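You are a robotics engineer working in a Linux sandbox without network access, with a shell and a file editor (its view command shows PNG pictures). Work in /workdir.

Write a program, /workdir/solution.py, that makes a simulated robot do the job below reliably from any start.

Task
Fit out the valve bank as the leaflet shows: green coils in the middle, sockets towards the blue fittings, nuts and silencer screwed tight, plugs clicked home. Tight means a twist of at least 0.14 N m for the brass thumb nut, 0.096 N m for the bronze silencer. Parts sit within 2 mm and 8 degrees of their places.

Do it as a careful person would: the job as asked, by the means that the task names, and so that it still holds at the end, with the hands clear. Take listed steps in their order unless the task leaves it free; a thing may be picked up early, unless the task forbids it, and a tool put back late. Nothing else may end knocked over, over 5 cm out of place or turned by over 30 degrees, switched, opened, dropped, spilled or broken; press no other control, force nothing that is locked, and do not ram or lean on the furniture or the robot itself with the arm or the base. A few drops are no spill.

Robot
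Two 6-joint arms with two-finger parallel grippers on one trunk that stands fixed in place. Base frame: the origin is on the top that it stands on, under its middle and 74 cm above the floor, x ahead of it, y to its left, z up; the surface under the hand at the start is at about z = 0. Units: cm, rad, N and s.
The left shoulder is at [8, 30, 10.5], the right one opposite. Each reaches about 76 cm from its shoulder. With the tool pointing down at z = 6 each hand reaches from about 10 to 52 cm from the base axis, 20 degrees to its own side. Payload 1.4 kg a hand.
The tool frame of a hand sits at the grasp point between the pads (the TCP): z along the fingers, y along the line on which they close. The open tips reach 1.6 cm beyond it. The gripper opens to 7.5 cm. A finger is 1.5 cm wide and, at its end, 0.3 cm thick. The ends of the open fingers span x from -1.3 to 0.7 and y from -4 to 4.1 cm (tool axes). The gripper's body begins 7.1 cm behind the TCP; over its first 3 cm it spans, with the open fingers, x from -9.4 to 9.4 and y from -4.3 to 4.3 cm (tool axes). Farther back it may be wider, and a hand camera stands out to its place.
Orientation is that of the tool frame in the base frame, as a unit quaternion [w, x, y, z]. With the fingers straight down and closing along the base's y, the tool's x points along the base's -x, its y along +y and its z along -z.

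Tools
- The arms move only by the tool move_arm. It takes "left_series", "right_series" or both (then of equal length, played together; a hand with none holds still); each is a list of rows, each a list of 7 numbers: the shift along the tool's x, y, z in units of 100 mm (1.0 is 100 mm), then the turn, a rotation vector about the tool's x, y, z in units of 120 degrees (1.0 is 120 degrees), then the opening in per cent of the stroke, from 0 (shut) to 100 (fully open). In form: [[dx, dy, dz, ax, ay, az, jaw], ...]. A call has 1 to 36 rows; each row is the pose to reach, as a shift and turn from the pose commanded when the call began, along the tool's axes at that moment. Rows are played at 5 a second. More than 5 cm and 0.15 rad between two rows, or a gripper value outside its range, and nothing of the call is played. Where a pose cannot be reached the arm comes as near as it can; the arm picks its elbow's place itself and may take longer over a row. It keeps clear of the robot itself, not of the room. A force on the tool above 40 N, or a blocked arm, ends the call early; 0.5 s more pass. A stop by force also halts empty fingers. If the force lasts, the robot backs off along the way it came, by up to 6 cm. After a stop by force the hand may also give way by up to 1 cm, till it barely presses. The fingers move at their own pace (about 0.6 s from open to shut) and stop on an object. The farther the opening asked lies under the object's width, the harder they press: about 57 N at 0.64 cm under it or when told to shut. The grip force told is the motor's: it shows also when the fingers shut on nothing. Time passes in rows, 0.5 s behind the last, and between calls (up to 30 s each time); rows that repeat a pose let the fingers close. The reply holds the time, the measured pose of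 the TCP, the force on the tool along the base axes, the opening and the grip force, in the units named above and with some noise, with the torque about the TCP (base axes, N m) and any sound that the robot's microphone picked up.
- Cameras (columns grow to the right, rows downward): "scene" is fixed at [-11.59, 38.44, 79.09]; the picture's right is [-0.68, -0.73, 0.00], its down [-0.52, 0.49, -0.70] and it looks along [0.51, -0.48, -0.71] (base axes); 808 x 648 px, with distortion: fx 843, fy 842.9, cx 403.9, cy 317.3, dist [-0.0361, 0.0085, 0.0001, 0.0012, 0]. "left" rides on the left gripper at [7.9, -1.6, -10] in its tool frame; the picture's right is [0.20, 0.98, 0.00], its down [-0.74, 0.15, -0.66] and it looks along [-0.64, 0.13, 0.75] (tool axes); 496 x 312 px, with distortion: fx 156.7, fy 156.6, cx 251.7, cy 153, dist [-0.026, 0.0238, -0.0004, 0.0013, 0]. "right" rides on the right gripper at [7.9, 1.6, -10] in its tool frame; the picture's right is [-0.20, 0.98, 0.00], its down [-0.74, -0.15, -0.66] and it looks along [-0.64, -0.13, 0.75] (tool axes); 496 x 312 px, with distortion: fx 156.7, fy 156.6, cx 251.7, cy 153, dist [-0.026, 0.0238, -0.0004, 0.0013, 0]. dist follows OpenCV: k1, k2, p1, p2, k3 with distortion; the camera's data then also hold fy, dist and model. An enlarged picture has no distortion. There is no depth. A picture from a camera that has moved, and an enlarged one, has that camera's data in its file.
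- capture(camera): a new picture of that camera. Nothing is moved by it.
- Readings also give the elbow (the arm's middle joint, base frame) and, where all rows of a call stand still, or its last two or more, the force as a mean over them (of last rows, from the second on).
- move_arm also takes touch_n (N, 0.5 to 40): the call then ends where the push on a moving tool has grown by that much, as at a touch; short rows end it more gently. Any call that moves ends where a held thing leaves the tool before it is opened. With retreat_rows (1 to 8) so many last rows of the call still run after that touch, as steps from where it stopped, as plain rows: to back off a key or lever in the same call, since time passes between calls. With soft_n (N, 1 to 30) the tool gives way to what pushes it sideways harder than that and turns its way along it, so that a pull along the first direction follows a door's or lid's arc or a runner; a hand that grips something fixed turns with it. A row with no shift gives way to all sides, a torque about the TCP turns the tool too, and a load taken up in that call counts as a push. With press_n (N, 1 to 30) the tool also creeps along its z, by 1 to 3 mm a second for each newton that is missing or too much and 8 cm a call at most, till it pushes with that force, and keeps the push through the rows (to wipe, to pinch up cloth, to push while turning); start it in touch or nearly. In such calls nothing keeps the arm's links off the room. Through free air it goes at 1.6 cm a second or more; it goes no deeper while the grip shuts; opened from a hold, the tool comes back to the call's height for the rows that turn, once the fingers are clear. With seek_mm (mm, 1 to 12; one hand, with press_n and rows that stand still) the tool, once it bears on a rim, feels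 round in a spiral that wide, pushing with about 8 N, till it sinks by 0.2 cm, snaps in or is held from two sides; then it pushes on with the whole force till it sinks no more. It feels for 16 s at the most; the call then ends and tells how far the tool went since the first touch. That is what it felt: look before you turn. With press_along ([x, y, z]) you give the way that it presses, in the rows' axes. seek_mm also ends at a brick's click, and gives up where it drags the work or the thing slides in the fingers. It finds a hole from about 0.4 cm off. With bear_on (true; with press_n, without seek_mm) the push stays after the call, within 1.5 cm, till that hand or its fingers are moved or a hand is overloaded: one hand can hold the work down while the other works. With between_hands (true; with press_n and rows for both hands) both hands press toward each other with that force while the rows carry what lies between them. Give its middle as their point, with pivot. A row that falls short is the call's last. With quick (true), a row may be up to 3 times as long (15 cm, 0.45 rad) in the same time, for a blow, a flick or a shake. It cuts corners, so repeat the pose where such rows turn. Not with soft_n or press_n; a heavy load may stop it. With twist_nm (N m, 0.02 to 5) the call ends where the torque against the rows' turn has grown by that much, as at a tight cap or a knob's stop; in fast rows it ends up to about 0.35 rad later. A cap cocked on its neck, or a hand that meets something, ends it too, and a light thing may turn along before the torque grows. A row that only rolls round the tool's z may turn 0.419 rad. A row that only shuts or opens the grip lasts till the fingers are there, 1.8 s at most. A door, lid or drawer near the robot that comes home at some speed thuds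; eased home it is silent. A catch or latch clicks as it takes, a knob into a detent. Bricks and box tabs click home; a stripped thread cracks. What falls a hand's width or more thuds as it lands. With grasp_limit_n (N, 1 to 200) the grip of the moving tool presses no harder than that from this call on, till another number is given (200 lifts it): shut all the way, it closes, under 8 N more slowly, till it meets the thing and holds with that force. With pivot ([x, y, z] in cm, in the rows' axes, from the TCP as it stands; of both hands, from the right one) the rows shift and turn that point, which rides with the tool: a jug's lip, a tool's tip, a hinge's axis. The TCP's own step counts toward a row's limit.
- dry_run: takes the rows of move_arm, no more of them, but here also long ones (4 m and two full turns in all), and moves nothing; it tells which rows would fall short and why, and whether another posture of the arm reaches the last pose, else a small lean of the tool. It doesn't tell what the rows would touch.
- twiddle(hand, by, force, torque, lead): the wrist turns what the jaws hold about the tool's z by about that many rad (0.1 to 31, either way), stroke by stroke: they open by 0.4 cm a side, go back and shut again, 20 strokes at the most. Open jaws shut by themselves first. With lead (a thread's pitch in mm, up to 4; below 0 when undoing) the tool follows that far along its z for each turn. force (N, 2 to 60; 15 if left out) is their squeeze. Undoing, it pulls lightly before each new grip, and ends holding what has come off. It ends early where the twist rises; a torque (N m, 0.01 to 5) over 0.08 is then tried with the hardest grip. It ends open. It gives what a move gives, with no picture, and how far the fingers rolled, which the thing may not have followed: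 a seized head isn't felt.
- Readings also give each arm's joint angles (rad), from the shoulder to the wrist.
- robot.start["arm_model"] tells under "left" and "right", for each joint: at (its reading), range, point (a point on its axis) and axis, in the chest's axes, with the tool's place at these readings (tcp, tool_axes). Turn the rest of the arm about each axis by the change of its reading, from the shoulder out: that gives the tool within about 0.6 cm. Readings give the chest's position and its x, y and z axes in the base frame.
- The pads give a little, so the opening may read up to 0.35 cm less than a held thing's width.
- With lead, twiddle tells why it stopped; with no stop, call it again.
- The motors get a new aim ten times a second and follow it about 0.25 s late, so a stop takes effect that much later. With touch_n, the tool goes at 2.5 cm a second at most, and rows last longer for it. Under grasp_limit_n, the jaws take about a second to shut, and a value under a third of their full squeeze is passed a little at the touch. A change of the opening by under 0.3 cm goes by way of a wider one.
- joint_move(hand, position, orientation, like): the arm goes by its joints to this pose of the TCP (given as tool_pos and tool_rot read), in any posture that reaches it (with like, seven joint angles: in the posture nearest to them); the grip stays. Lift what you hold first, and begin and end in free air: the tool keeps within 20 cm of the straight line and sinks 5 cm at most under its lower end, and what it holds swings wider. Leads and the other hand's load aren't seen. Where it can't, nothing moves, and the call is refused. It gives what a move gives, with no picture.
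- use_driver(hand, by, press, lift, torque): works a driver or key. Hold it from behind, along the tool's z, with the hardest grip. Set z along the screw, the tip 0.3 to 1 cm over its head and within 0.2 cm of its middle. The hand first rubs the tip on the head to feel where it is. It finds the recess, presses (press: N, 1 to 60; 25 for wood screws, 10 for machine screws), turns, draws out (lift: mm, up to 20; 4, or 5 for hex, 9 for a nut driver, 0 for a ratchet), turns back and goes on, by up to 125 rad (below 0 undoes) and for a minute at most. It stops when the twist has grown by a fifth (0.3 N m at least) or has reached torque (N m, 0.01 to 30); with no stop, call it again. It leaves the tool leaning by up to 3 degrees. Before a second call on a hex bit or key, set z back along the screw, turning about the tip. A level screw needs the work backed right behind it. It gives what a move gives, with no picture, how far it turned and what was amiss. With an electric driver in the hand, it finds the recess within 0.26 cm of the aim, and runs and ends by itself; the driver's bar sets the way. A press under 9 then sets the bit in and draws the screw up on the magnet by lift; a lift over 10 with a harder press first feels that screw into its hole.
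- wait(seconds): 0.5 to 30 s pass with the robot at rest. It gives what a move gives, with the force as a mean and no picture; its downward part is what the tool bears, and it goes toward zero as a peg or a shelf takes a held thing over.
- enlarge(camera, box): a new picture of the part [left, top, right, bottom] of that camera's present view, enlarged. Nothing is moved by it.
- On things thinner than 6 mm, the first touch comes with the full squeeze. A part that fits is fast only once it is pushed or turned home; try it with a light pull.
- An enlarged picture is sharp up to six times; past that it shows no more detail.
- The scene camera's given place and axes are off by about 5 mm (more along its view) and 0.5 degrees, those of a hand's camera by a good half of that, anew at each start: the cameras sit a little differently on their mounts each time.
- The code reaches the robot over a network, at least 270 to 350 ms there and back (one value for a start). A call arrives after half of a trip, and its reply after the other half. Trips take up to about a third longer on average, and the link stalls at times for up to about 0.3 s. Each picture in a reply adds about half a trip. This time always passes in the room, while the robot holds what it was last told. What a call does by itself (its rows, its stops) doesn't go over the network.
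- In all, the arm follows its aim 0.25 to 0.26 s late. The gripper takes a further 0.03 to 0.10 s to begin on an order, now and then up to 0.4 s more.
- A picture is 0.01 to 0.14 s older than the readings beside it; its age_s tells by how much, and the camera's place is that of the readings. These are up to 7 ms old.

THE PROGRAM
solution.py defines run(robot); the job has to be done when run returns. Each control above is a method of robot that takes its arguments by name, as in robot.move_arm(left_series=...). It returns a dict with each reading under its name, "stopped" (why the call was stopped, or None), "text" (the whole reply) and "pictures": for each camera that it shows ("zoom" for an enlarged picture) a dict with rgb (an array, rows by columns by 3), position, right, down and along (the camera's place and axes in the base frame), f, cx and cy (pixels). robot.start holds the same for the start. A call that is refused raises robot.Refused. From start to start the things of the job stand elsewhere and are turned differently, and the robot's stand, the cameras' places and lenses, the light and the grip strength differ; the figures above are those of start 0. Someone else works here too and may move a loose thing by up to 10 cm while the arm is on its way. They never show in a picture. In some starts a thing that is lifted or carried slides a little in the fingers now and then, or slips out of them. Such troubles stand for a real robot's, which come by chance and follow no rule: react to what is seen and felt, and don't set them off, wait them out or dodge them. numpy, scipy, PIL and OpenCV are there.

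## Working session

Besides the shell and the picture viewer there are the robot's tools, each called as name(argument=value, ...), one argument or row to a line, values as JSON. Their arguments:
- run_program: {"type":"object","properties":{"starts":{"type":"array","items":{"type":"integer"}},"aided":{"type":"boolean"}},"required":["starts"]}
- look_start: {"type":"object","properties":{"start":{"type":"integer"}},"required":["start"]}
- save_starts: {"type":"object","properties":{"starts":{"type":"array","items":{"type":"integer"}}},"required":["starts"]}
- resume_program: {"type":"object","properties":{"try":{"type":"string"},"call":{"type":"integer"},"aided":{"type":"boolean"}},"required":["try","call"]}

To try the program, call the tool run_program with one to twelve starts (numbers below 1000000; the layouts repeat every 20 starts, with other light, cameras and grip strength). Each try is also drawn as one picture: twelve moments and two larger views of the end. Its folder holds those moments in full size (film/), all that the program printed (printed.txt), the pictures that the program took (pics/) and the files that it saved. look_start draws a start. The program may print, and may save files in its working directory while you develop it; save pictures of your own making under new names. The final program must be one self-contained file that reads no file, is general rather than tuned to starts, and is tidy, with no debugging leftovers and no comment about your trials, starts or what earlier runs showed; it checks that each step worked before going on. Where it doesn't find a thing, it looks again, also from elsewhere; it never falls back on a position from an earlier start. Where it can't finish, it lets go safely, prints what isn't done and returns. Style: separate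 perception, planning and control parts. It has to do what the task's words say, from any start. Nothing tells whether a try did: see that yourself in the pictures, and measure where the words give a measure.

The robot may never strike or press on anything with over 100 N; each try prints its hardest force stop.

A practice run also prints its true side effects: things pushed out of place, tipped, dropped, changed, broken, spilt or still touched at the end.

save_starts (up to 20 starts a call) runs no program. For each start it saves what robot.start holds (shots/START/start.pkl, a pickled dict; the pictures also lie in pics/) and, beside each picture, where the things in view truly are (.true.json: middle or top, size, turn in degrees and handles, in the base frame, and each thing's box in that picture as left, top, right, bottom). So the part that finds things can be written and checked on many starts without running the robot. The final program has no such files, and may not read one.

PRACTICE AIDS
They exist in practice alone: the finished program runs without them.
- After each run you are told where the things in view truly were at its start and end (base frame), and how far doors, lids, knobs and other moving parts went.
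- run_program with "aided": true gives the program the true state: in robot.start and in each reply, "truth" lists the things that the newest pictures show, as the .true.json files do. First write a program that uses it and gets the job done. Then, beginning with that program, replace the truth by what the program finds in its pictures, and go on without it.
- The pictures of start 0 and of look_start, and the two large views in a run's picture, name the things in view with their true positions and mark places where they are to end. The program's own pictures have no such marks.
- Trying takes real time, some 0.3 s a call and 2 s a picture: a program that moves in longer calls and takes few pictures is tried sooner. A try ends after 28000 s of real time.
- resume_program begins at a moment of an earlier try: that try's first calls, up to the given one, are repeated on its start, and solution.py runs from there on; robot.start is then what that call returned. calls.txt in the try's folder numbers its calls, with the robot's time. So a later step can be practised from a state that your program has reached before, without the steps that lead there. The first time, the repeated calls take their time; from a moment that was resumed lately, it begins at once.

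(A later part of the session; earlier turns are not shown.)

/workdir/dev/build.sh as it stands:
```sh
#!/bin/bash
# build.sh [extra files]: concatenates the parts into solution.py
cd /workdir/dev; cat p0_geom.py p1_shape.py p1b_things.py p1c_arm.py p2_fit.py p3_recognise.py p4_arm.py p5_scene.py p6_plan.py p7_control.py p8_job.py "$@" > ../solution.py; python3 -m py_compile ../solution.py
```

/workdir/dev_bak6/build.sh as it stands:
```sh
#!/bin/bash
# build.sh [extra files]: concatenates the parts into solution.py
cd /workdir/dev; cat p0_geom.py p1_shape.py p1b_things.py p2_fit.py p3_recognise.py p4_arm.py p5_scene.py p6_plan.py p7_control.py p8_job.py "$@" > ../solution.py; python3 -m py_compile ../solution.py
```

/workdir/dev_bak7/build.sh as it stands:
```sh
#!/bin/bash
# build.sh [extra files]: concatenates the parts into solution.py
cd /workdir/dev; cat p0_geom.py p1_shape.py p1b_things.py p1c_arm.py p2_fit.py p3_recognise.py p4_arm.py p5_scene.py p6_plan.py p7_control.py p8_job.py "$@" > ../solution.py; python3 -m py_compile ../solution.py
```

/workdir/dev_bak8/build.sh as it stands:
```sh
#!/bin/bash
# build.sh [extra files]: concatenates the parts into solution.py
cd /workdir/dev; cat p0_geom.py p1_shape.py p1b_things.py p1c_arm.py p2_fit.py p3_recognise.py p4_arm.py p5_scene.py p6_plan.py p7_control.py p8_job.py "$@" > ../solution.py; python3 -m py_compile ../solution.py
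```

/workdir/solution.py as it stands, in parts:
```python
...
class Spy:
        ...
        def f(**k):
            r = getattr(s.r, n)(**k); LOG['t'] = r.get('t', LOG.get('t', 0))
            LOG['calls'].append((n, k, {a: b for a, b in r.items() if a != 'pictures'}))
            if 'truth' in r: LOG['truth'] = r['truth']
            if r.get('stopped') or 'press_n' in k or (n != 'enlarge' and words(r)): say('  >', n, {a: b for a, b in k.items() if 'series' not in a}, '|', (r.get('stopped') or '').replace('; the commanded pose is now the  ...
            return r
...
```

```bash
cd /workdir/dev; ./build.sh; cmp ../solution.py ../runs/033_start110/solution.py && echo restored; grep -h TIGHT ../runs/034_*/log.txt | cut -d' ' -f4- | cut -c1-260
```

```text
restored
nut 1 left free -0.03/-133/0.2 0.01/-133/1.7 0.02/-133/4.0 0.00/-133/6.0 0.01/-133/8.3
nut 1 left grip -0.03/-133/0.3 0.03/-133/0.4 0.18/-133/0.6 0.25/-133/0.9 0.29/-134/1.8 0.27/-135/2.6 0.29/-135/3.7 0.42/-136/4.4 0.31/-137/5.6 0.34/-137/6.5 0.35/-138/7.6 0.29/-138/8.9 0.30/-138/10.2 0.26/-138/11.2 0.29/-138/12.4 0.25/-139/13.4
nut 2 right free -0.01/67/0.3 0.03/67/1.9 0.02/67/3.8 0.00/67/6.1 0.00/67/8.1
nut 2 right grip -0.06/67/0.3 0.02/67/0.4 0.20/67/0.5 0.21/66/0.9 0.31/66/1.9 0.22/65/2.6 0.31/64/3.8 0.29/63/4.9 0.31/63/5.7 0.31/62/6.7 0.30/62/7.9 0.26/62/9.1 0.27/62/10.0 0.25/62/11.4 0.26/62/12.4 0.33/61/13.0
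nut 3 right free -0.03/51/0.4 0.05/51/1.9 -0.02/51/3.8 0.03/51/6.0 0.03/51/8.1
nut 3 right grip -0.02/51/0.0 0.12/51/0.2 0.19/51/0.2 0.28/50/0.5 0.30/49/1.5 0.34/49/2.3 0.41/48/3.2 0.39/47/4.1 0.43/46/4.9
nut 4 right free 0.00/68/0.0 0.04/68/1.6 0.04/68/4.0 0.02/68/5.8 0.07/68/7.6
nut 4 right grip -0.05/68/0.1 0.08/68/0.3 0.23/67/0.4 0.23/67/0.7 0.33/67/1.4 0.31/66/2.3 0.34/65/3.4 0.38/64/4.2 0.33/63/5.1 0.37/62/5.9 0.43/61/6.9
silencer right free -0.01/61/0.2 -0.01/61/1.8 0.05/61/3.8 0.04/61/5.5 0.01/61/8.0
silencer right grip -0.04/61/0.2 0.16/61/0.4 0.11/61/0.7 0.16/60/1.6 0.28/60/2.0 0.34/60/2.4 0.35/60/3.3 0.35/60/4.2 0.30/60/5.5 0.30/60/6.7 0.48/60/7.5
nut 1 left free -0.06/152/0.2 0.02/152/1.7 0.05/152/3.5 0.03/152/5.6 0.01/152/7.6
nut 1 left grip -0.03/152/0.3 0.04/152/0.3 0.17/152/0.5 0.20/152/0.9 0.22/152/2.0 0.25/152/2.8 0.27/152/3.5 0.29/151/4.5 0.28/151/5.4 0.37/150/6.3 0.33/149/7.1 0.43/149/8.2
nut 2 left free 0.01/37/0.4 0.05/37/1.8 0.03/37/4.0 0.04/37/5.7 0.02/37/7.9
nut 2 left grip 0.02/37/0.3 0.08/37/0.2 0.18/37/0.4 0.30/36/0.8 0.35/36/1.2 0.31/35/2.3 0.39/34/3.1 0.37/33/4.1 0.40/33/5.0 0.41/32/5.8 0.46/31/6.6
nut 3 right free 0.03/140/0.1 0.05/140/1.9 0.05/140/4.0 0.09/140/5.9 0.02/140/8.0
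nut 3 right grip -0.06/140/0.1 0.06/140/0.2 0.14/140/0.5 0.19/140/1.3 0.25/139/1.8 0.33/138/2.8 0.26/137/3.5 0.32/137/4.6 0.36/136/5.4 0.37/135/6.4 0.38/134/7.1 0.44/134/8.3
nut 4 right free -0.01/-119/0.4 -0.01/-119/1.6 0.04/-119/3.8 0.01/-119/5.7 -0.01/-119/8.0
nut 4 right grip -0.02/-119/0.2 0.08/-119/0.4 0.21/-119/0.4 0.28/-119/0.9 0.31/-120/1.5 0.35/-120/2.3 0.35/-121/3.3 0.37/-122/4.2 0.42/-123/5.1 0.46/-124/5.9
silencer right free -0.01/91/0.3 0.04/91/2.0 0.04/91/3.9 0.02/91/5.7 -0.02/91/7.7
silencer right grip -0.04/91/0.1 0.09/91/0.3 0.22/90/0.5 0.25/90/0.7 0.33/90/1.5 0.35/90/2.1 0.33/90/3.0 0.35/90/4.2 0.35/90/5.2 0.31/90/6.5 0.31/90/7.5 0.33/90/8.3 0.29/90/9.7 0.27/90/11.2 0.24/90/12.0 0.33/90/12.8
nut 1 left free -0.02/-107/0.2 0.03/-107/1.9 0.02/-107/3.8 0.04/-107/5.9 0.01/-107/7.8
nut 1 left grip -0.05/-107/0.1 0.15/-107/0.1 0.23/-107/0.3 0.29/-107/0.8 0.32/-108/1.5 0.33/-109/2.3 0.32/-110/3.4 0.30/-111/4.0 0.40/-112/4.8 0.41/-113/5.7 0.47/-114/6.6
nut 2 left free -0.02/-44/0.2 0.04/-44/1.9 -0.02/-44/3.9 -0.01/-44/6.0 0.02/-44/8.1
nut 2 left grip 0.01/-44/0.0 0.10/-44/0.3 0.20/-44/0.4 0.28/-44/0.7 0.31/-45/1.8 0.28/-46/2.5 0.36/-46/3.5 0.34/-47/4.3 0.38/-48/5.5 0.41/-49/6.2 0.42/-50/7.0 0.41/-50/8.3 0.39/-50/9.2 0.39/-50/10.5 0.34/-51/11.4 0.34/-51/12.6
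nut 3 right free -0.04/92/0.3 -0.01/92/1.8 0.03/92/3.9 0.02/92/6.1 0.04/92/8.2
nut 3 right grip -0.03/92/0.2 0.11/92/0.3 0.19/92/0.4 0.28/92/0.8 0.29/91/1.6 0.35/91/2.3 0.38/90/3.3 0.39/89/4.2 0.45/88/5.2
nut 4 right free -0.08/-121/-0.0 0.01/-121/1.7 0.01/-121/3.9 0.04/-121/5.8 0.03/-121/7.8
nut 4 right grip 0.05/-121/-0.0 0.08/-121/0.1 0.21/-121/0.2 0.28/-121/0.9 0.30/-122/1.5 0.30/-123/2.4 0.35/-124/3.1 0.36/-125/4.2 0.39/-125/5.1 0.35/-126/6.1 0.38/-127/7.1 0.42/-128/7.9 0.44/-128/9.0
silencer right free -0.02/76/0.4 0.02/76/2.0 0.05/76/4.1 -0.02/76/6.0 0.03/76/7.8
silencer right grip 0.03/76/0.2 0.06/76/0.4 0.11/76/0.7 0.18/75/1.7 0.23/75/1.9 0.32/75/2.5 0.34/75/3.2 0.30/75/4.8 0.28/75/5.7 0.32/75/6.8 0.33/75/7.6 0.36/75/8.8 0.34/75/9.9 0.30/75/10.6 0.35/75/11.7 0.34/75/12.5
```

run_program(
  starts=[244,245,247,250,251,252,255,256,257,259],
  aided=false,
)

```text
start 244: the program ran to its end; ended at 1653 s after 806 calls; force stops 0; side effects: none; picture: runs/035_start244/film.png
truly, at the start (base frame, cm): black valve coil middle [29.9, 31.0, 3.0], turned -90.0 degrees; green valve coil middle [27.6, 37.2, 3.0], turned 150.0 degrees; green valve coil middle [41.4, 31.0, 3.0], turned -90.0 degrees; black valve coil middle [41.0, 39.0, 3.0], turned -15.0 degrees; brass thumb nut middle [49.7, 17.6, 1.1], turned -90.0 degrees; brass thumb nut middle [39.1, 7.6, 2.2], turned -133.0 degrees; brass thumb nut middle [38.4, 18.7, 2.2], turned -60.0 degrees; brass thumb nut middle [20.5, -17.7, 0.7], turned 159.0 degrees; orange indicator plug middle [34.2, -9.8, 3.2], turned 72.0 degrees; orange indicator plug middle [48.3, -5.2, 3.2], turned 36.0 degrees; orange indicator plug middle [46.5, 4.9, 3.2], turned -128.0 degrees; orange indicator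 plug middle [43.4, -17.6, 1.1], turned -7.0 degrees; bronze silencer middle [37.3, -1.0, 3.3], turned 64.0 degrees; grey work shirt middle [33.8, -32.1, 4.6], its own corners (two of the hem, then the upper outer ends) [[43.3, -36.3, 0.2], [40.4, -34.5, 0.2], [43.5, -28.2, 3.0], [43.3, -29.4, 0.4]], the middle of its top edge [27.9, -29.9, 7.9], 12% lying open; valve board middle [35.9, 12.5, 1.4], turned -90.0 degrees; valve manifold middle [29.7, 12.5, 4.8], turned -90.0 degrees
truly, at the end (base frame, cm): black valve coil middle [30.7, 22.9, 5.5], turned -91.0 degrees; green valve coil middle [30.6, 12.5, 5.5], turned -91.0 degrees; green valve coil middle [30.7, 17.7, 5.5], turned -90.0 degrees; black valve coil middle [30.6, 7.3, 5.5], turned -90.0 degrees; brass thumb nut middle [32.1, 7.3, 7.7], turned 108.0 degrees; brass thumb nut middle [32.1, 22.9, 7.7], turned -136.0 degrees; brass thumb nut middle [32.1, 17.7, 7.7], turned -63.0 degrees; brass thumb nut middle [32.1, 12.5, 7.7], turned -35.0 degrees; orange indicator plug middle [29.0, 17.7, 6.3], turned 89.0 degrees; orange indicator plug middle [28.9, 12.5, 6.3], turned 1.0 degrees; orange indicator plug middle [28.9, 22.9, 6.3], turned -91.0 degrees; orange indicator plug middle [28.9, 7.4, 6.3], turned -90.0 degrees; bronze silencer middle [32.1, 1.9, 5.0], turned 163.0 degrees; grey work shirt middle [33.8, -32.1, 4.6], its own corners (two of the hem, then the upper outer ends) [[43.3, -36.3, 0.2], [40.4, -34.5, 0.2], [43.5, -28.2, 3.1], [43.3, -29.4, 0.4]], the middle of its top edge [27.9, -29.9, 7.9], 12% lying open; blue work shirt middle [32.6, 58.8, 4.4], its own corners (two of the hem, then the upper outer ends) [[23.3, 58.0, 0.3], [33.6, 60.5, 0.2], [24.5, 46.4, 1.2], [25.8, 64.7, 0.1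]], the middle of its top edge [43.4, 55.6, 0.5], 12% lying open; valve manifold middle [29.7, 12.5, 4.8], turned -90.0 degrees
nut 4: the nut is not in the hand as it should be
The valve bank is fitted out.

start 245: the program ran to its end; ended at 1423 s after 713 calls; force stops 0; side effects: none; picture: runs/035_start245/film.png
truly, at the start (base frame, cm): black valve coil middle [28.0, 29.6, 3.0], turned 102.0 degrees; green valve coil middle [27.5, 37.5, 3.0], turned -170.0 degrees; green valve coil middle [45.4, 25.0, 3.0], turned -65.0 degrees; black valve coil middle [47.4, 37.6, 3.0], turned 178.0 degrees; brass thumb nut middle [38.4, 24.2, 2.2], turned 95.0 degrees; brass thumb nut middle [39.9, -4.6, 2.2], turned -75.0 degrees; brass thumb nut middle [18.2, -5.1, 0.7], turned 25.0 degrees; brass thumb nut middle [39.6, 7.1, 2.2], turned 113.0 degrees; orange indicator plug middle [37.1, -17.8, 1.1], turned -131.0 degrees; orange indicator plug middle [21.4, -14.5, 1.7], turned 22.0 degrees; orange indicator plug middle [44.3, -8.7, 3.2], turned 42.0 degrees; orange indicator plug middle [39.6, -11.2, 3.2], turned -164.0 degrees; bronze silencer middle [25.9, -16.2, 1.8], turned -74.0 degrees; grey work shirt middle [33.8, -32.1, 4.6], its own corners (two of the hem, then the upper outer ends) [[43.3, -36.3, 0.2], [40.4, -34.5, 0.2], [43.5, -28.2, 3.0], [43.3, -29.4, 0.4]], the middle of its top edge [27.9, -29.9, 7.9], 12% lying open; valve board middle [35.9, 12.5, 1.4], turned -90.0 degrees; valve manifold middle [29.7, 12.5, 4.8], turned -90.0 degrees
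truly, at the end (base frame, cm): black valve coil middle [30.7, 7.3, 5.5], turned -91.0 degrees; green valve coil middle [30.7, 17.7, 5.5], turned -90.0 degrees; green valve coil middle [30.7, 12.5, 5.5], turned -90.0 degrees; black valve coil middle [30.7, 22.9, 5.5], turned -90.0 degrees; brass thumb nut middle [32.2, 22.9, 7.7], turned 110.0 degrees; brass thumb nut middle [32.2, 7.3, 7.7], turned 110.0 degrees; brass thumb nut middle [32.2, 17.7, 7.7], turned 35.0 degrees; brass thumb nut middle [32.2, 12.5, 7.7], turned 95.0 degrees; orange indicator plug middle [28.9, 7.4, 6.4], turned 89.0 degrees; orange indicator plug middle [29.0, 22.9, 6.3], turned 0.0 degrees; orange indicator plug middle [28.9, 12.5, 6.3], turned 91.0 degrees; orange indicator plug middle [29.0, 17.7, 6.3], turned -91.0 degrees; bronze silencer middle [32.2, 1.9, 5.0], turned -164.0 degrees; grey work shirt middle [33.8, -32.1, 4.6], its own corners (two of the hem, then the upper outer ends) [[43.3, -36.3, 0.2], [40.4, -34.5, 0.2], [43.5, -28.2, 3.0], [43.3, -29.4, 0.4]], the middle of its top edge [27.9, -29.9, 7.9], 12% lying open; blue work shirt middle [32.6, 58.8, 4.4], its own corners (two of the hem, then the upper outer ends) [[23.3, 58.0, 0.3], [33.6, 60.5, 0.2], [24.5, 46.4, 1.2], [25.8, 64.7, 0.1]], the middle of its top edge [43.4, 55.6, 0.5], 12% lying open; valve manifold middle [29.8, 12.5, 4.8], turned -90.0 degrees
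The valve bank is fitted out.

start 247: the program ran to its end; ended at 1538 s after 763 calls; force stops 0; side effects: none; picture: runs/035_start247/film.png
truly, at the start (base frame, cm): black valve coil middle [29.9, 21.0, 3.0], turned -90.0 degrees; green valve coil middle [28.0, 28.3, 3.0], turned -70.0 degrees; green valve coil middle [41.4, 21.0, 3.0], turned -90.0 degrees; black valve coil middle [41.4, 27.5, 3.0], turned -90.0 degrees; brass thumb nut middle [47.5, 25.7, 2.2], turned -43.0 degrees; brass thumb nut middle [43.3, -21.1, 2.2], turned 165.0 degrees; brass thumb nut middle [21.4, -14.0, 0.7], turned 147.0 degrees; brass thumb nut middle [38.1, -11.3, 2.2], turned 162.0 degrees; orange indicator plug middle [36.0, -26.4, 1.7], turned 162.0 degrees; orange indicator plug middle [20.5, -18.4, 1.7], turned 64.0 degrees; orange indicator plug middle [28.6, -28.2, 1.1], turned 70.0 degrees; orange indicator plug middle [24.1, -27.3, 1.7], turned 36.0 degrees; bronze silencer middle [27.6, -16.2, 3.4], turned 175.0 degrees; grey work shirt middle [33.8, -42.1, 4.6], its own corners (two of the hem, then the upper outer ends) [[43.3, -46.3, 0.2], [40.4, -44.5, 0.2], [43.5, -38.2, 3.1], [43.3, -39.4, 0.4]], the middle of its top edge [28.0, -39.9, 8.0], 12% lying open; blue work shirt middle [32.6, 48.8, 4.4], its own corners (two of the hem, then the upper outer ends) [[23.3, 48.0, 0.3], [33.6, 50.5, 0.2], [24.5, 36.4, 1.2], [25.8, 54.7, 0.1]], the middle of its top edge [43.4, 45.6, 0.5], 12% lying open; valve board middle [35.9, 2.5, 1.4], turned -90.0 degrees
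truly, at the end (base frame, cm): black valve coil middle [30.6, 12.8, 5.5], turned -90.0 degrees; green valve coil middle [30.6, 7.7, 5.5], turned -90.0 degrees; green valve coil middle [30.5, 2.5, 5.5], turned -90.0 degrees; black valve coil middle [30.6, -2.7, 5.5], turned -89.0 degrees; brass thumb nut middle [32.1, 12.9, 7.7], turned 63.0 degrees; brass thumb nut middle [32.1, 2.5, 7.7], turned 21.0 degrees; brass thumb nut middle [32.1, 7.7, 7.7], turned -88.0 degrees; brass thumb nut middle [32.1, -2.7, 7.7], turned -106.0 degrees; orange indicator plug middle [28.8, 2.5, 6.4], turned 90.0 degrees; orange indicator plug middle [28.8, -2.8, 6.4], turned 90.0 degrees; bronze silencer middle [32.1, -8.1, 5.0], turned 151.0 degrees; grey work shirt middle [33.8, -42.1, 4.6], its own corners (two of the hem, then the upper outer ends) [[43.3, -46.3, 0.2], [40.4, -44.5, 0.2], [43.5, -38.2, 3.0], [43.3, -39.4, 0.4]], the middle of its top edge [27.9, -39.8, 7.9], 12% lying open; blue work shirt middle [32.6, 48.8, 4.4], its own corners (two of the hem, then the upper outer ends) [[23.3, 48.0, 0.3], [33.6, 50.5, 0.2], [24.5, 36.4, 1.2], [25.8, 54.7, 0.1]], the middle of its top edge [43.4, 45.6, 0.5], 12% lying open; valve manifold middle [29.7, 2.5, 4.8], turned -90.0 degrees; valve board middle [35.9, 2.5, 1.4], turned -90.0 degrees
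plug 4: the plug is not where it was
The valve bank is fitted out.

start 250: the program ran to its end; ended at 1633 s after 817 calls; force stops 0; side effects: none; picture: runs/035_start250/film.png
truly, at the start (base frame, cm): black valve coil middle [29.9, 11.0, 3.0], turned -90.0 degrees; green valve coil middle [26.1, 17.5, 3.0], turned 104.0 degrees; green valve coil middle [45.0, 11.3, 3.0], turned -173.0 degrees; black valve coil middle [41.4, 17.5, 3.0], turned -90.0 degrees; brass thumb nut middle [52.0, 17.2, 0.7], turned 162.0 degrees; brass thumb nut middle [31.0, -24.8, 2.2], turned 168.0 degrees; brass thumb nut middle [37.3, -3.0, 2.2], turned 145.0 degrees; brass thumb nut middle [37.9, -25.0, 2.2], turned 9.0 degrees; orange indicator plug middle [41.7, -15.4, 3.2], turned -24.0 degrees; orange indicator plug middle [22.1, -38.6, 1.1], turned -34.0 degrees; orange indicator plug middle [44.6, -33.9, 3.2], turned -73.0 degrees; orange indicator plug middle [33.4, -39.2, 1.3], turned 97.0 degrees; bronze silencer middle [48.7, -26.8, 3.3], turned -30.0 degrees; blue work shirt middle [32.5, 38.8, 4.4], its own corners (two of the hem, then the upper outer ends) [[23.3, 38.0, 0.3], [33.6, 40.5, 0.2], [24.5, 26.4, 1.2], [25.8, 44.7, 0.1]], the middle of its top edge [43.4, 35.6, 0.5], 12% lying open; valve board middle [35.9, -7.5, 1.4], turned -90.0 degrees; grey work shirt middle [33.8, -52.1, 4.6], its own corners (two of the hem, then the upper outer ends) [[43.3, -56.3, 0.2], [40.4, -54.5, 0.2], [43.5, -48.1, 3.1], [43.3, -49.5, 0.4]], the middle of its top edge [28.0, -49.9, 8.0], 12% lying open
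truly, at the end (base frame, cm): black valve coil middle [30.6, 2.9, 5.5], turned -90.0 degrees; green valve coil middle [30.6, -7.5, 5.5], turned -90.0 degrees; green valve coil middle [30.6, -2.3, 5.5], turned -90.0 degrees; black valve coil middle [30.6, -12.7, 5.5], turned -91.0 degrees; brass thumb nut middle [32.1, 2.9, 7.7], turned 40.0 degrees; brass thumb nut middle [32.1, -7.5, 7.7], turned -150.0 degrees; brass thumb nut middle [32.1, -12.7, 7.7], turned 146.0 degrees; brass thumb nut middle [32.1, -2.3, 7.7], turned -15.0 degrees; orange indicator plug middle [28.9, -2.3, 6.3], turned -90.0 degrees; orange indicator plug middle [28.9, -7.5, 6.4], turned -90.0 degrees; orange indicator plug middle [28.9, 2.9, 6.3], turned 180.0 degrees; orange indicator plug middle [28.9, -12.7, 6.4], turned 0.0 degrees; bronze silencer middle [32.1, -18.1, 5.0], turned -165.0 degrees; blue work shirt middle [32.6, 38.8, 4.4], its own corners (two of the hem, then the upper outer ends) [[23.3, 38.0, 0.3], [33.6, 40.5, 0.2], [24.5, 26.4, 1.2], [25.8, 44.7, 0.1]], the middle of its top edge [43.4, 35.6, 0.5], 12% lying open; grey work shirt middle [33.8, -52.1, 4.6], its own corners (two of the hem, then the upper outer ends) [[43.3, -56.3, 0.2], [40.4, -54.5, 0.2], [43.5, -48.0, 3.2], [43.3, -49.5, 0.4]], the middle of its top edge [27.8, -49.9, 7.9], 12% lying open; valve manifold middle [29.7, -7.5, 4.8], turned -90.0 degrees
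nut 3: the nut is not where it was
The valve bank is fitted out.

start 251: the program ran to its end; ended at 1432 s after 728 calls; force stops 0; side effects: none; picture: runs/035_start251/film.png
truly, at the start (base frame, cm): black valve coil middle [29.9, 21.0, 3.0], turned -90.0 degrees; green valve coil middle [29.9, 27.5, 3.0], turned -90.0 degrees; green valve coil middle [47.3, 10.8, 3.0], turned -22.0 degrees; black valve coil middle [48.1, 28.0, 3.0], turned -110.0 degrees; brass thumb nut middle [19.7, -7.8, 0.7], turned -95.0 degrees; brass thumb nut middle [40.1, 15.7, 2.2], turned -22.0 degrees; brass thumb nut middle [34.0, -27.1, 0.7], turned 104.0 degrees; brass thumb nut middle [19.7, -17.8, 0.7], turned 88.0 degrees; orange indicator plug middle [23.6, -17.0, 3.2], turned 57.0 degrees; orange indicator plug middle [45.1, -12.9, 3.2], turned 129.0 degrees; orange indicator plug middle [40.2, 4.2, 3.2], turned 124.0 degrees; orange indicator plug middle [47.7, -27.4, 1.1], turned 7.0 degrees; bronze silencer middle [44.7, -3.0, 3.3], turned 3.0 degrees; grey work shirt middle [33.8, -42.1, 4.6], its own corners (two of the hem, then the upper outer ends) [[43.3, -46.3, 0.2], [40.4, -44.5, 0.2], [43.5, -38.2, 3.1], [43.3, -39.4, 0.4]], the middle of its top edge [28.0, -39.9, 8.0], 12% lying open; blue work shirt middle [32.6, 48.8, 4.4], its own corners (two of the hem, then the upper outer ends) [[23.3, 48.0, 0.3], [33.6, 50.5, 0.2], [24.5, 36.4, 1.2], [25.8, 54.7, 0.1]], the middle of its top edge [43.4, 45.6, 0.5], 12% lying open; valve board middle [35.9, 2.5, 1.4], turned -90.0 degrees
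truly, at the end (base frame, cm): black valve coil middle [30.6, 12.9, 5.5], turned -90.0 degrees; green valve coil middle [30.6, 7.7, 5.5], turned -89.0 degrees; green valve coil middle [30.5, 2.5, 5.5], turned -90.0 degrees; black valve coil middle [30.5, -2.6, 5.5], turned -90.0 degrees; brass thumb nut middle [32.1, 7.7, 7.7], turned 28.0 degrees; brass thumb nut middle [32.1, 12.9, 7.7], turned -145.0 degrees; brass thumb nut middle [32.1, -2.7, 7.7], turned -3.0 degrees; brass thumb nut middle [32.1, 2.5, 7.7], turned -93.0 degrees; orange indicator plug middle [28.8, 2.5, 6.4], turned 1.0 degrees; orange indicator plug middle [28.9, 7.7, 6.3], turned 91.0 degrees; orange indicator plug middle [28.9, 13.0, 6.4], turned -90.0 degrees; orange indicator plug middle [28.8, -2.7, 6.4], turned -180.0 degrees; bronze silencer middle [32.1, -8.1, 5.0], turned -150.0 degrees; grey work shirt middle [33.8, -42.1, 4.6], its own corners (two of the hem, then the upper outer ends) [[43.3, -46.3, 0.2], [40.4, -44.5, 0.2], [43.5, -38.2, 3.1], [43.3, -39.4, 0.4]], the middle of its top edge [28.0, -39.9, 8.0], 12% lying open; blue work shirt middle [32.6, 48.8, 4.4], its own corners (two of the hem, then the upper outer ends) [[23.3, 48.0, 0.3], [33.6, 50.5, 0.2], [24.5, 36.4, 1.2], [25.8, 54.7, 0.1]], the middle of its top edge [43.4, 45.6, 0.5], 12% lying open; valve manifold middle [29.7, 2.5, 4.8], turned -90.0 degrees
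The valve bank is fitted out.

start 252: the program ran to its end; ended at 1613 s after 830 calls; force stops 0; side effects: none; picture: runs/035_start252/film.png
truly, at the start (base frame, cm): black valve coil middle [24.9, 16.0, 3.0], turned -90.0 degrees; green valve coil middle [21.4, 23.6, 3.0], turned 92.0 degrees; green valve coil middle [41.9, 13.6, 3.0], turned 173.0 degrees; black valve coil middle [36.4, 22.5, 3.0], turned -90.0 degrees; brass thumb nut middle [43.5, 5.0, 2.2], turned -151.0 degrees; brass thumb nut middle [43.6, -14.6, 2.2], turned -61.0 degrees; brass thumb nut middle [40.9, -5.9, 2.2], turned 44.0 degrees; brass thumb nut middle [33.6, -10.8, 2.2], turned 28.0 degrees; orange indicator plug middle [45.6, -23.9, 1.7], turned -3.0 degrees; orange indicator plug middle [15.2, -19.1, 1.1], turned 1.0 degrees; orange indicator plug middle [16.4, -31.4, 1.7], turned -107.0 degrees; orange indicator plug middle [34.3, -25.7, 3.2], turned 30.0 degrees; bronze silencer middle [33.6, 3.0, 3.3], turned -7.0 degrees; blue work shirt middle [27.6, 43.8, 4.4], its own corners (two of the hem, then the upper outer ends) [[18.3, 43.0, 0.3], [28.6, 45.5, 0.2], [19.5, 31.4, 1.2], [20.8, 49.7, 0.1]], the middle of its top edge [38.4, 40.6, 0.5], 12% lying open; grey work shirt middle [28.8, -47.1, 4.6], its own corners (two of the hem, then the upper outer ends) [[38.3, -51.3, 0.2], [35.4, -49.5, 0.2], [38.5, -43.2, 3.1], [38.3, -44.4, 0.4]], the middle of its top edge [23.0, -44.9, 8.0], 12% lying open; valve board middle [30.9, -2.5, 1.4], turned -90.0 degrees
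truly, at the end (base frame, cm): black valve coil middle [25.7, 7.9, 5.5], turned -89.0 degrees; green valve coil middle [25.6, -2.5, 5.5], turned -90.0 degrees; green valve coil middle [25.6, 2.7, 5.5], turned -91.0 degrees; black valve coil middle [25.6, -7.7, 5.5], turned -91.0 degrees; brass thumb nut middle [27.1, 7.9, 7.7], turned -37.0 degrees; brass thumb nut middle [27.1, -7.7, 7.7], turned 159.0 degrees; brass thumb nut middle [27.1, 2.7, 7.7], turned -98.0 degrees; brass thumb nut middle [27.1, -2.5, 7.7], turned 127.0 degrees; orange indicator plug middle [23.9, 2.7, 6.3], turned 2.0 degrees; orange indicator plug middle [23.9, -2.5, 6.3], turned 180.0 degrees; orange indicator plug middle [23.9, -7.6, 6.3], turned 90.0 degrees; orange indicator plug middle [23.9, 7.9, 6.4], turned 0.0 degrees; bronze silencer middle [27.1, -13.1, 5.0], turned 15.0 degrees; blue work shirt middle [27.6, 43.8, 4.4], its own corners (two of the hem, then the upper outer ends) [[18.3, 43.0, 0.3], [28.6, 45.5, 0.2], [19.5, 31.4, 1.2], [20.8, 49.7, 0.1]], the middle of its top edge [38.4, 40.6, 0.5], 12% lying open; grey work shirt middle [28.8, -47.1, 4.6], its own corners (two of the hem, then the upper outer ends) [[38.3, -51.3, 0.2], [35.4, -49.5, 0.2], [38.5, -43.2, 3.0], [38.3, -44.4, 0.4]], the middle of its top edge [23.0, -44.9, 8.0], 12% lying open; valve manifold middle [24.8, -2.5, 4.8], turned -90.0 degrees
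plug 4: the plug is not where it was
plug 4: the plug has moved in the fingers
The valve bank is fitted out.

start 255: the program ran to its end; ended at 1752 s after 881 calls; force stops 0; side effects: none; picture: runs/035_start255/film.png
truly, at the start (base frame, cm): black valve coil middle [24.9, 26.0, 3.0], turned -90.0 degrees; green valve coil middle [20.0, 34.0, 3.0], turned -48.0 degrees; green valve coil middle [36.4, 26.0, 3.0], turned -90.0 degrees; black valve coil middle [34.8, 32.3, 3.0], turned 33.0 degrees; brass thumb nut middle [33.3, 1.0, 2.2], turned -98.0 degrees; brass thumb nut middle [46.0, 1.9, 1.1], turned 92.0 degrees; brass thumb nut middle [43.6, -8.4, 2.2], turned -32.0 degrees; brass thumb nut middle [35.8, -3.7, 2.2], turned 87.0 degrees; orange indicator plug middle [26.6, -23.9, 1.5], turned -176.0 degrees; orange indicator plug middle [29.8, -8.0, 3.2], turned 176.0 degrees; orange indicator plug middle [43.7, -19.8, 3.2], turned -31.0 degrees; orange indicator plug middle [14.1, -12.5, 1.1], turned 174.0 degrees; bronze silencer middle [40.8, -13.3, 3.3], turned 37.0 degrees; grey work shirt middle [28.7, -37.1, 4.6], its own corners (two of the hem, then the upper outer ends) [[38.3, -41.3, 0.2], [35.4, -39.5, 0.2], [38.5, -33.2, 3.1], [38.3, -34.4, 0.4]], the middle of its top edge [22.8, -34.8, 7.8], 12% lying open; valve board middle [30.9, 7.5, 1.4], turned -90.0 degrees; valve leaflet middle [58.1, 8.4, 13.3], turned -89.0 degrees
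truly, at the end (base frame, cm): black valve coil middle [25.7, 2.4, 5.5], turned -90.0 degrees; green valve coil middle [25.7, 7.5, 5.5], turned -90.0 degrees; green valve coil middle [25.7, 12.7, 5.5], turned -91.0 degrees; black valve coil middle [25.7, 18.0, 5.5], turned -90.0 degrees; brass thumb nut middle [27.1, 2.3, 7.7], turned -87.0 degrees; brass thumb nut middle [27.1, 17.9, 7.7], turned -153.0 degrees; orange indicator plug middle [23.9, 2.4, 6.3], turned 179.0 degrees; orange indicator plug middle [23.9, 7.6, 6.3], turned 179.0 degrees; bronze silencer middle [27.1, -3.1, 5.0], turned 0.0 degrees; grey work shirt middle [29.0, -36.5, 4.2], its own corners (two of the hem, then the upper outer ends) [[38.3, -41.3, 0.2], [35.4, -39.5, 0.2], [40.5, -31.4, 1.8], [38.5, -34.6, 0.4]], the middle of its top edge [22.9, -33.1, 5.5], 14% lying open; blue work shirt middle [27.6, 53.8, 4.4], its own corners (two of the hem, then the upper outer ends) [[18.3, 53.0, 0.3], [28.6, 55.5, 0.2], [19.5, 41.4, 1.2], [20.8, 59.7, 0.1]], the middle of its top edge [38.4, 50.6, 0.5], 12% lying open; valve manifold middle [24.7, 7.5, 4.8], turned -90.0 degrees; valve board middle [30.9, 7.5, 1.4], turned -90.0 degrees; valve leaflet middle [58.1, 8.4, 13.3], turned -89.0 degrees
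The valve bank is fitted out.

start 256: the program ran to its end; ended at 1576 s after 780 calls; force stops 0; side effects: none; picture: runs/035_start256/film.png
truly, at the start (base frame, cm): black valve coil middle [24.9, 26.0, 3.0], turned -90.0 degrees; green valve coil middle [24.9, 32.5, 3.0], turned -90.0 degrees; green valve coil middle [36.4, 26.0, 3.0], turned -90.0 degrees; black valve coil middle [36.4, 33.9, 3.0], turned 140.0 degrees; brass thumb nut middle [35.0, 3.7, 2.2], turned 70.0 degrees; brass thumb nut middle [45.2, -6.4, 1.2], turned 164.0 degrees; brass thumb nut middle [26.2, -9.4, 2.2], turned 24.0 degrees; brass thumb nut middle [22.6, -22.2, 0.7], turned -166.0 degrees; orange indicator plug middle [41.7, -14.6, 3.2], turned 38.0 degrees; orange indicator plug middle [21.5, -14.5, 3.2], turned -54.0 degrees; orange indicator plug middle [33.2, -2.2, 3.2], turned 92.0 degrees; orange indicator plug middle [38.8, -19.2, 3.2], turned -146.0 degrees; bronze silencer middle [17.6, -21.2, 1.8], turned -97.0 degrees; grey work shirt middle [28.8, -37.1, 4.6], its own corners (two of the hem, then the upper outer ends) [[38.3, -41.3, 0.2], [35.4, -39.5, 0.2], [38.5, -33.2, 3.1], [38.3, -34.4, 0.4]], the middle of its top edge [23.0, -34.9, 8.0], 12% lying open; valve board middle [30.9, 7.5, 1.4], turned -90.0 degrees; valve manifold middle [24.7, 7.5, 4.8], turned -90.0 degrees
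truly, at the end (base frame, cm): black valve coil middle [25.6, 17.9, 5.5], turned -90.0 degrees; green valve coil middle [25.6, 12.7, 5.5], turned -89.0 degrees; green valve coil middle [25.6, 7.5, 5.5], turned -90.0 degrees; black valve coil middle [25.6, 2.3, 5.5], turned -90.0 degrees; brass thumb nut middle [27.1, 17.9, 7.7], turned 40.0 degrees; brass thumb nut middle [27.1, 2.3, 7.7], turned 72.0 degrees; brass thumb nut middle [27.1, 7.5, 7.7], turned 75.0 degrees; orange indicator plug middle [23.9, 7.5, 6.4], turned -90.0 degrees; orange indicator plug middle [23.8, 2.3, 6.4], turned -180.0 degrees; bronze silencer middle [27.1, -3.1, 5.0], turned -91.0 degrees; grey work shirt middle [28.8, -37.1, 4.6], its own corners (two of the hem, then the upper outer ends) [[38.3, -41.3, 0.2], [35.4, -39.5, 0.2], [38.5, -33.2, 3.1], [38.3, -34.4, 0.4]], the middle of its top edge [23.0, -34.9, 8.0], 12% lying open; blue work shirt middle [27.6, 53.8, 4.4], its own corners (two of the hem, then the upper outer ends) [[18.3, 53.0, 0.3], [28.6, 55.5, 0.2], [19.5, 41.4, 1.2], [20.8, 59.7, 0.1]], the middle of its top edge [38.4, 50.6, 0.5], 12% lying open; valve manifold middle [24.7, 7.5, 4.8], turned -90.0 degrees; valve board middle [30.9, 7.5, 1.4], turned -90.0 degrees
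nut 3: the nut is not in the hand as it should be
nut 4: the nut is not where it was
The valve bank is fitted out.

start 257: the program ran to its end; ended at 1612 s after 832 calls; force stops 0; side effects: none; picture: runs/035_start257/film.png
truly, at the start (base frame, cm): black valve coil middle [24.9, 16.0, 3.0], turned -90.0 degrees; green valve coil middle [23.1, 23.7, 3.0], turned -55.0 degrees; green valve coil middle [39.5, 13.3, 3.0], turned 131.0 degrees; black valve coil middle [36.4, 22.5, 3.0], turned -90.0 degrees; brass thumb nut middle [32.7, 1.1, 2.2], turned 140.0 degrees; brass thumb nut middle [33.5, -12.9, 2.2], turned 58.0 degrees; brass thumb nut middle [41.0, -25.8, 2.2], turned 79.0 degrees; brass thumb nut middle [26.1, -23.6, 2.2], turned -113.0 degrees; orange indicator plug middle [15.1, -26.4, 1.1], turned -90.0 degrees; orange indicator plug middle [33.4, -22.1, 3.2], turned -78.0 degrees; orange indicator plug middle [14.8, -20.1, 1.1], turned -88.0 degrees; orange indicator plug middle [28.9, -18.0, 3.2], turned -76.0 degrees; bronze silencer middle [46.7, -18.9, 0.9], turned -177.0 degrees; blue work shirt middle [27.6, 43.8, 4.4], its own corners (two of the hem, then the upper outer ends) [[18.3, 43.0, 0.3], [28.6, 45.5, 0.2], [19.5, 31.4, 1.2], [20.8, 49.7, 0.1]], the middle of its top edge [38.4, 40.6, 0.5], 12% lying open; grey work shirt middle [28.8, -47.1, 4.6], its own corners (two of the hem, then the upper outer ends) [[38.3, -51.3, 0.2], [35.4, -49.5, 0.2], [38.5, -43.2, 3.1], [38.3, -44.4, 0.4]], the middle of its top edge [23.0, -44.9, 8.0], 12% lying open; valve board middle [30.9, -2.5, 1.4], turned -90.0 degrees
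truly, at the end (base frame, cm): black valve coil middle [25.6, 8.0, 5.5], turned -90.0 degrees; green valve coil middle [25.7, -2.4, 5.5], turned -91.0 degrees; green valve coil middle [25.6, 2.7, 5.5], turned -90.0 degrees; black valve coil middle [25.6, -7.6, 5.5], turned -90.0 degrees; brass thumb nut middle [27.1, 7.9, 7.7], turned 32.0 degrees; brass thumb nut middle [27.1, -2.5, 7.7], turned 77.0 degrees; brass thumb nut middle [27.1, 2.7, 7.7], turned -57.0 degrees; brass thumb nut middle [27.1, -7.7, 7.7], turned -141.0 degrees; orange indicator plug middle [23.8, -7.7, 6.4], turned 90.0 degrees; orange indicator plug middle [23.9, 7.9, 6.4], turned -89.0 degrees; orange indicator plug middle [23.9, -2.5, 6.4], turned -90.0 degrees; orange indicator plug middle [23.8, 2.7, 6.4], turned 180.0 degrees; bronze silencer middle [27.1, -13.1, 5.0], turned 179.0 degrees; blue work shirt middle [27.6, 43.8, 4.4], its own corners (two of the hem, then the upper outer ends) [[18.3, 43.0, 0.3], [28.6, 45.5, 0.2], [19.5, 31.4, 1.2], [20.8, 49.7, 0.1]], the middle of its top edge [38.4, 40.6, 0.5], 12% lying open; grey work shirt middle [28.8, -47.1, 4.6], its own corners (two of the hem, then the upper outer ends) [[38.3, -51.3, 0.2], [35.4, -49.5, 0.2], [38.5, -43.2, 3.1], [38.3, -44.4, 0.4]], the middle of its top edge [23.0, -44.9, 8.0], 12% lying open; valve manifold middle [24.7, -2.4, 4.8], turned -90.0 degrees
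The valve bank is fitted out.

start 259: the program ran to its end; ended at 1640 s after 838 calls; force stops 0; side effects: none; picture: runs/035_start259/film.png
truly, at the start (base frame, cm): black valve coil middle [29.9, 21.0, 3.0], turned -90.0 degrees; green valve coil middle [29.9, 27.5, 3.0], turned -90.0 degrees; green valve coil middle [41.4, 21.0, 3.0], turned -90.0 degrees; black valve coil middle [40.0, 27.4, 3.0], turned -155.0 degrees; brass thumb nut middle [48.8, 28.4, 2.2], turned 81.0 degrees; brass thumb nut middle [44.8, -10.9, 2.2], turned -67.0 degrees; brass thumb nut middle [21.1, -12.1, 0.7], turned 31.0 degrees; brass thumb nut middle [37.2, 15.0, 2.2], turned 107.0 degrees; orange indicator plug middle [33.4, -19.8, 3.2], turned 134.0 degrees; orange indicator plug middle [46.1, -17.1, 3.2], turned -169.0 degrees; orange indicator plug middle [51.4, -12.0, 1.3], turned -168.0 degrees; orange indicator plug middle [20.2, -19.1, 1.1], turned 94.0 degrees; bronze silencer middle [39.4, -10.5, 3.3], turned 131.0 degrees; grey work shirt middle [33.8, -42.1, 4.6], its own corners (two of the hem, then the upper outer ends) [[43.3, -46.3, 0.2], [40.4, -44.5, 0.2], [43.5, -38.2, 3.1], [43.3, -39.4, 0.4]], the middle of its top edge [28.0, -39.9, 8.0], 12% lying open; blue work shirt middle [32.6, 48.8, 4.4], its own corners (two of the hem, then the upper outer ends) [[23.3, 48.0, 0.3], [33.6, 50.5, 0.2], [24.5, 36.4, 1.2], [25.8, 54.7, 0.1]], the middle of its top edge [43.4, 45.6, 0.5], 12% lying open; valve board middle [35.9, 2.5, 1.4], turned -90.0 degrees
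truly, at the end (base frame, cm): black valve coil middle [30.6, 12.9, 5.5], turned -90.0 degrees; green valve coil middle [30.6, 7.7, 5.5], turned -90.0 degrees; green valve coil middle [30.6, 2.5, 5.5], turned -90.0 degrees; black valve coil middle [30.6, -2.7, 5.5], turned -90.0 degrees; brass thumb nut middle [32.1, 12.9, 7.7], turned 79.0 degrees; brass thumb nut middle [32.1, 2.5, 7.7], turned -61.0 degrees; brass thumb nut middle [32.1, -2.7, 7.7], turned 17.0 degrees; brass thumb nut middle [32.1, 7.7, 7.7], turned 137.0 degrees; orange indicator plug middle [28.9, 7.7, 6.3], turned 91.0 degrees; orange indicator plug middle [28.9, 12.9, 6.4], turned -178.0 degrees; orange indicator plug middle [28.8, -2.7, 6.3], turned 179.0 degrees; orange indicator plug middle [28.9, 2.5, 6.3], turned -91.0 degrees; bronze silencer middle [32.1, -8.1, 5.0], turned 91.0 degrees; grey work shirt middle [33.8, -42.1, 4.6], its own corners (two of the hem, then the upper outer ends) [[43.3, -46.3, 0.2], [40.4, -44.5, 0.2], [43.5, -38.2, 3.1], [43.3, -39.4, 0.4]], the middle of its top edge [28.0, -39.9, 8.0], 12% lying open; blue work shirt middle [32.6, 48.8, 4.4], its own corners (two of the hem, then the upper outer ends) [[23.3, 48.0, 0.3], [33.6, 50.5, 0.2], [24.5, 36.4, 1.2], [25.8, 54.7, 0.1]], the middle of its top edge [43.4, 45.6, 0.5], 12% lying open; valve manifold middle [29.7, 2.5, 4.8], turned -90.0 degrees
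nut 2: the nut is not where it was
The valve bank is fitted out.
```

```bash
cd /workdir; cmp solution.py runs/035_start255/solution.py && echo same; python3 - <<'E'
import cv2,numpy as np,glob
rows=[]
for s in (247,255,256):
    fs=sorted(glob.glob(f'runs/035_start{s}/pics/*_zoom.png'),key=lambda f:int(f.split('/')[-1].split('_')[0]))
    ims=[cv2.resize(cv2.imread(f),(720,453),interpolation=cv2.INTER_CUBIC) for f in (fs[-3],fs[-5])]
    for i in ims: cv2.putText(i,str(s),(5,25),0,.9,(0,0,255),2)
    rows.append(np.hstack(ims))
cv2.imwrite('v/a.png',np.vstack(rows))
E
cat runs/03[235]_*/printed.txt | sed 's/^[a-z]* \?[0-9]\?: //; s/the \(nut\|plug\|silencer\|black coil\|green coil\)/PART/; s/the \(left\|right\) arm/ARM/; s/stopped in row [0-9]* ([a-z]* hand)//' | sort | uniq -c; grep -l "left the tool" runs/03[235]_*/printed.txt; grep -l "not in the hand" runs/03[235]_*/printed.txt
```

```text
same
      4 ARM did not get there: : the held thing left the tool; the commanded pose is now the measured one
      4 ARM did not get there: it fell short
      3 PART has moved in the fingers
      6 PART is not in the hand as it should be
     16 PART is not where it was
     30 The valve bank is fitted out.
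runs/032_start108/printed.txt
runs/033_start116/printed.txt
runs/033_start119/printed.txt
runs/032_start108/printed.txt
runs/033_start111/printed.txt
runs/033_start119/printed.txt
runs/035_start244/printed.txt
runs/035_start256/printed.txt
```

View /workdir/v/a.png

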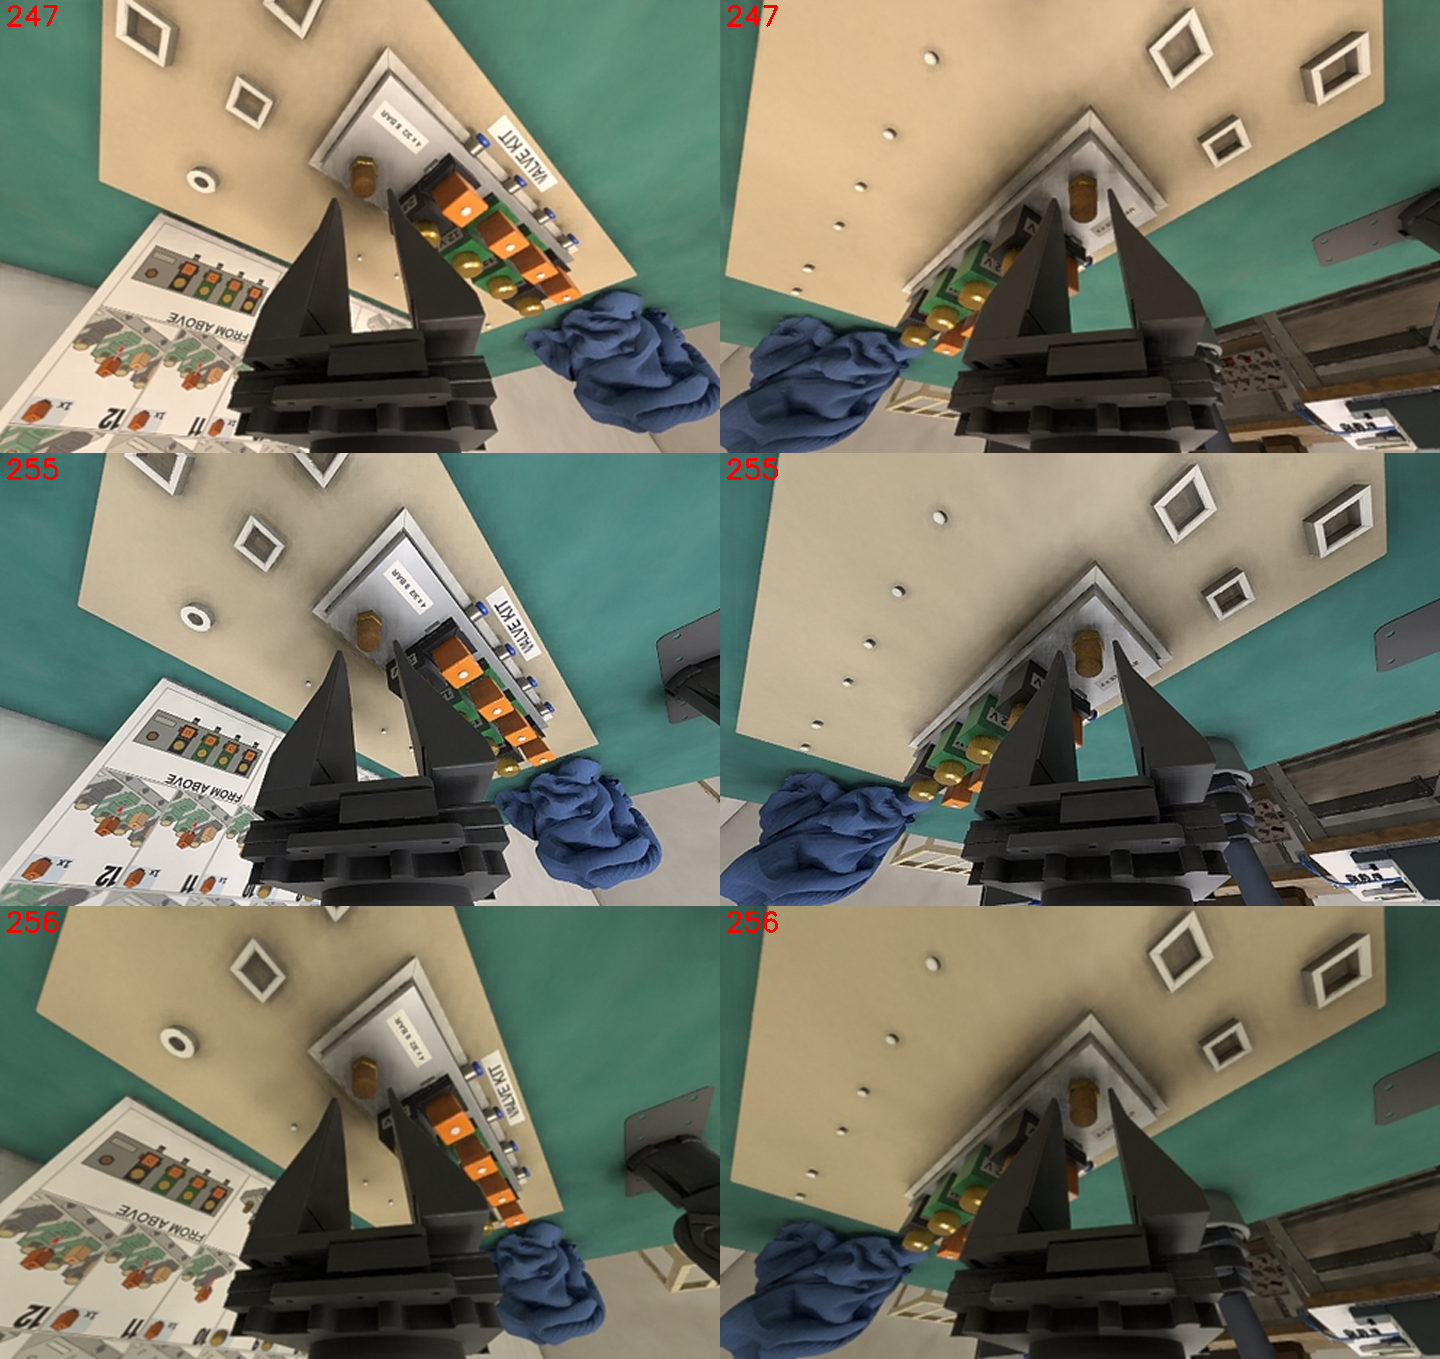

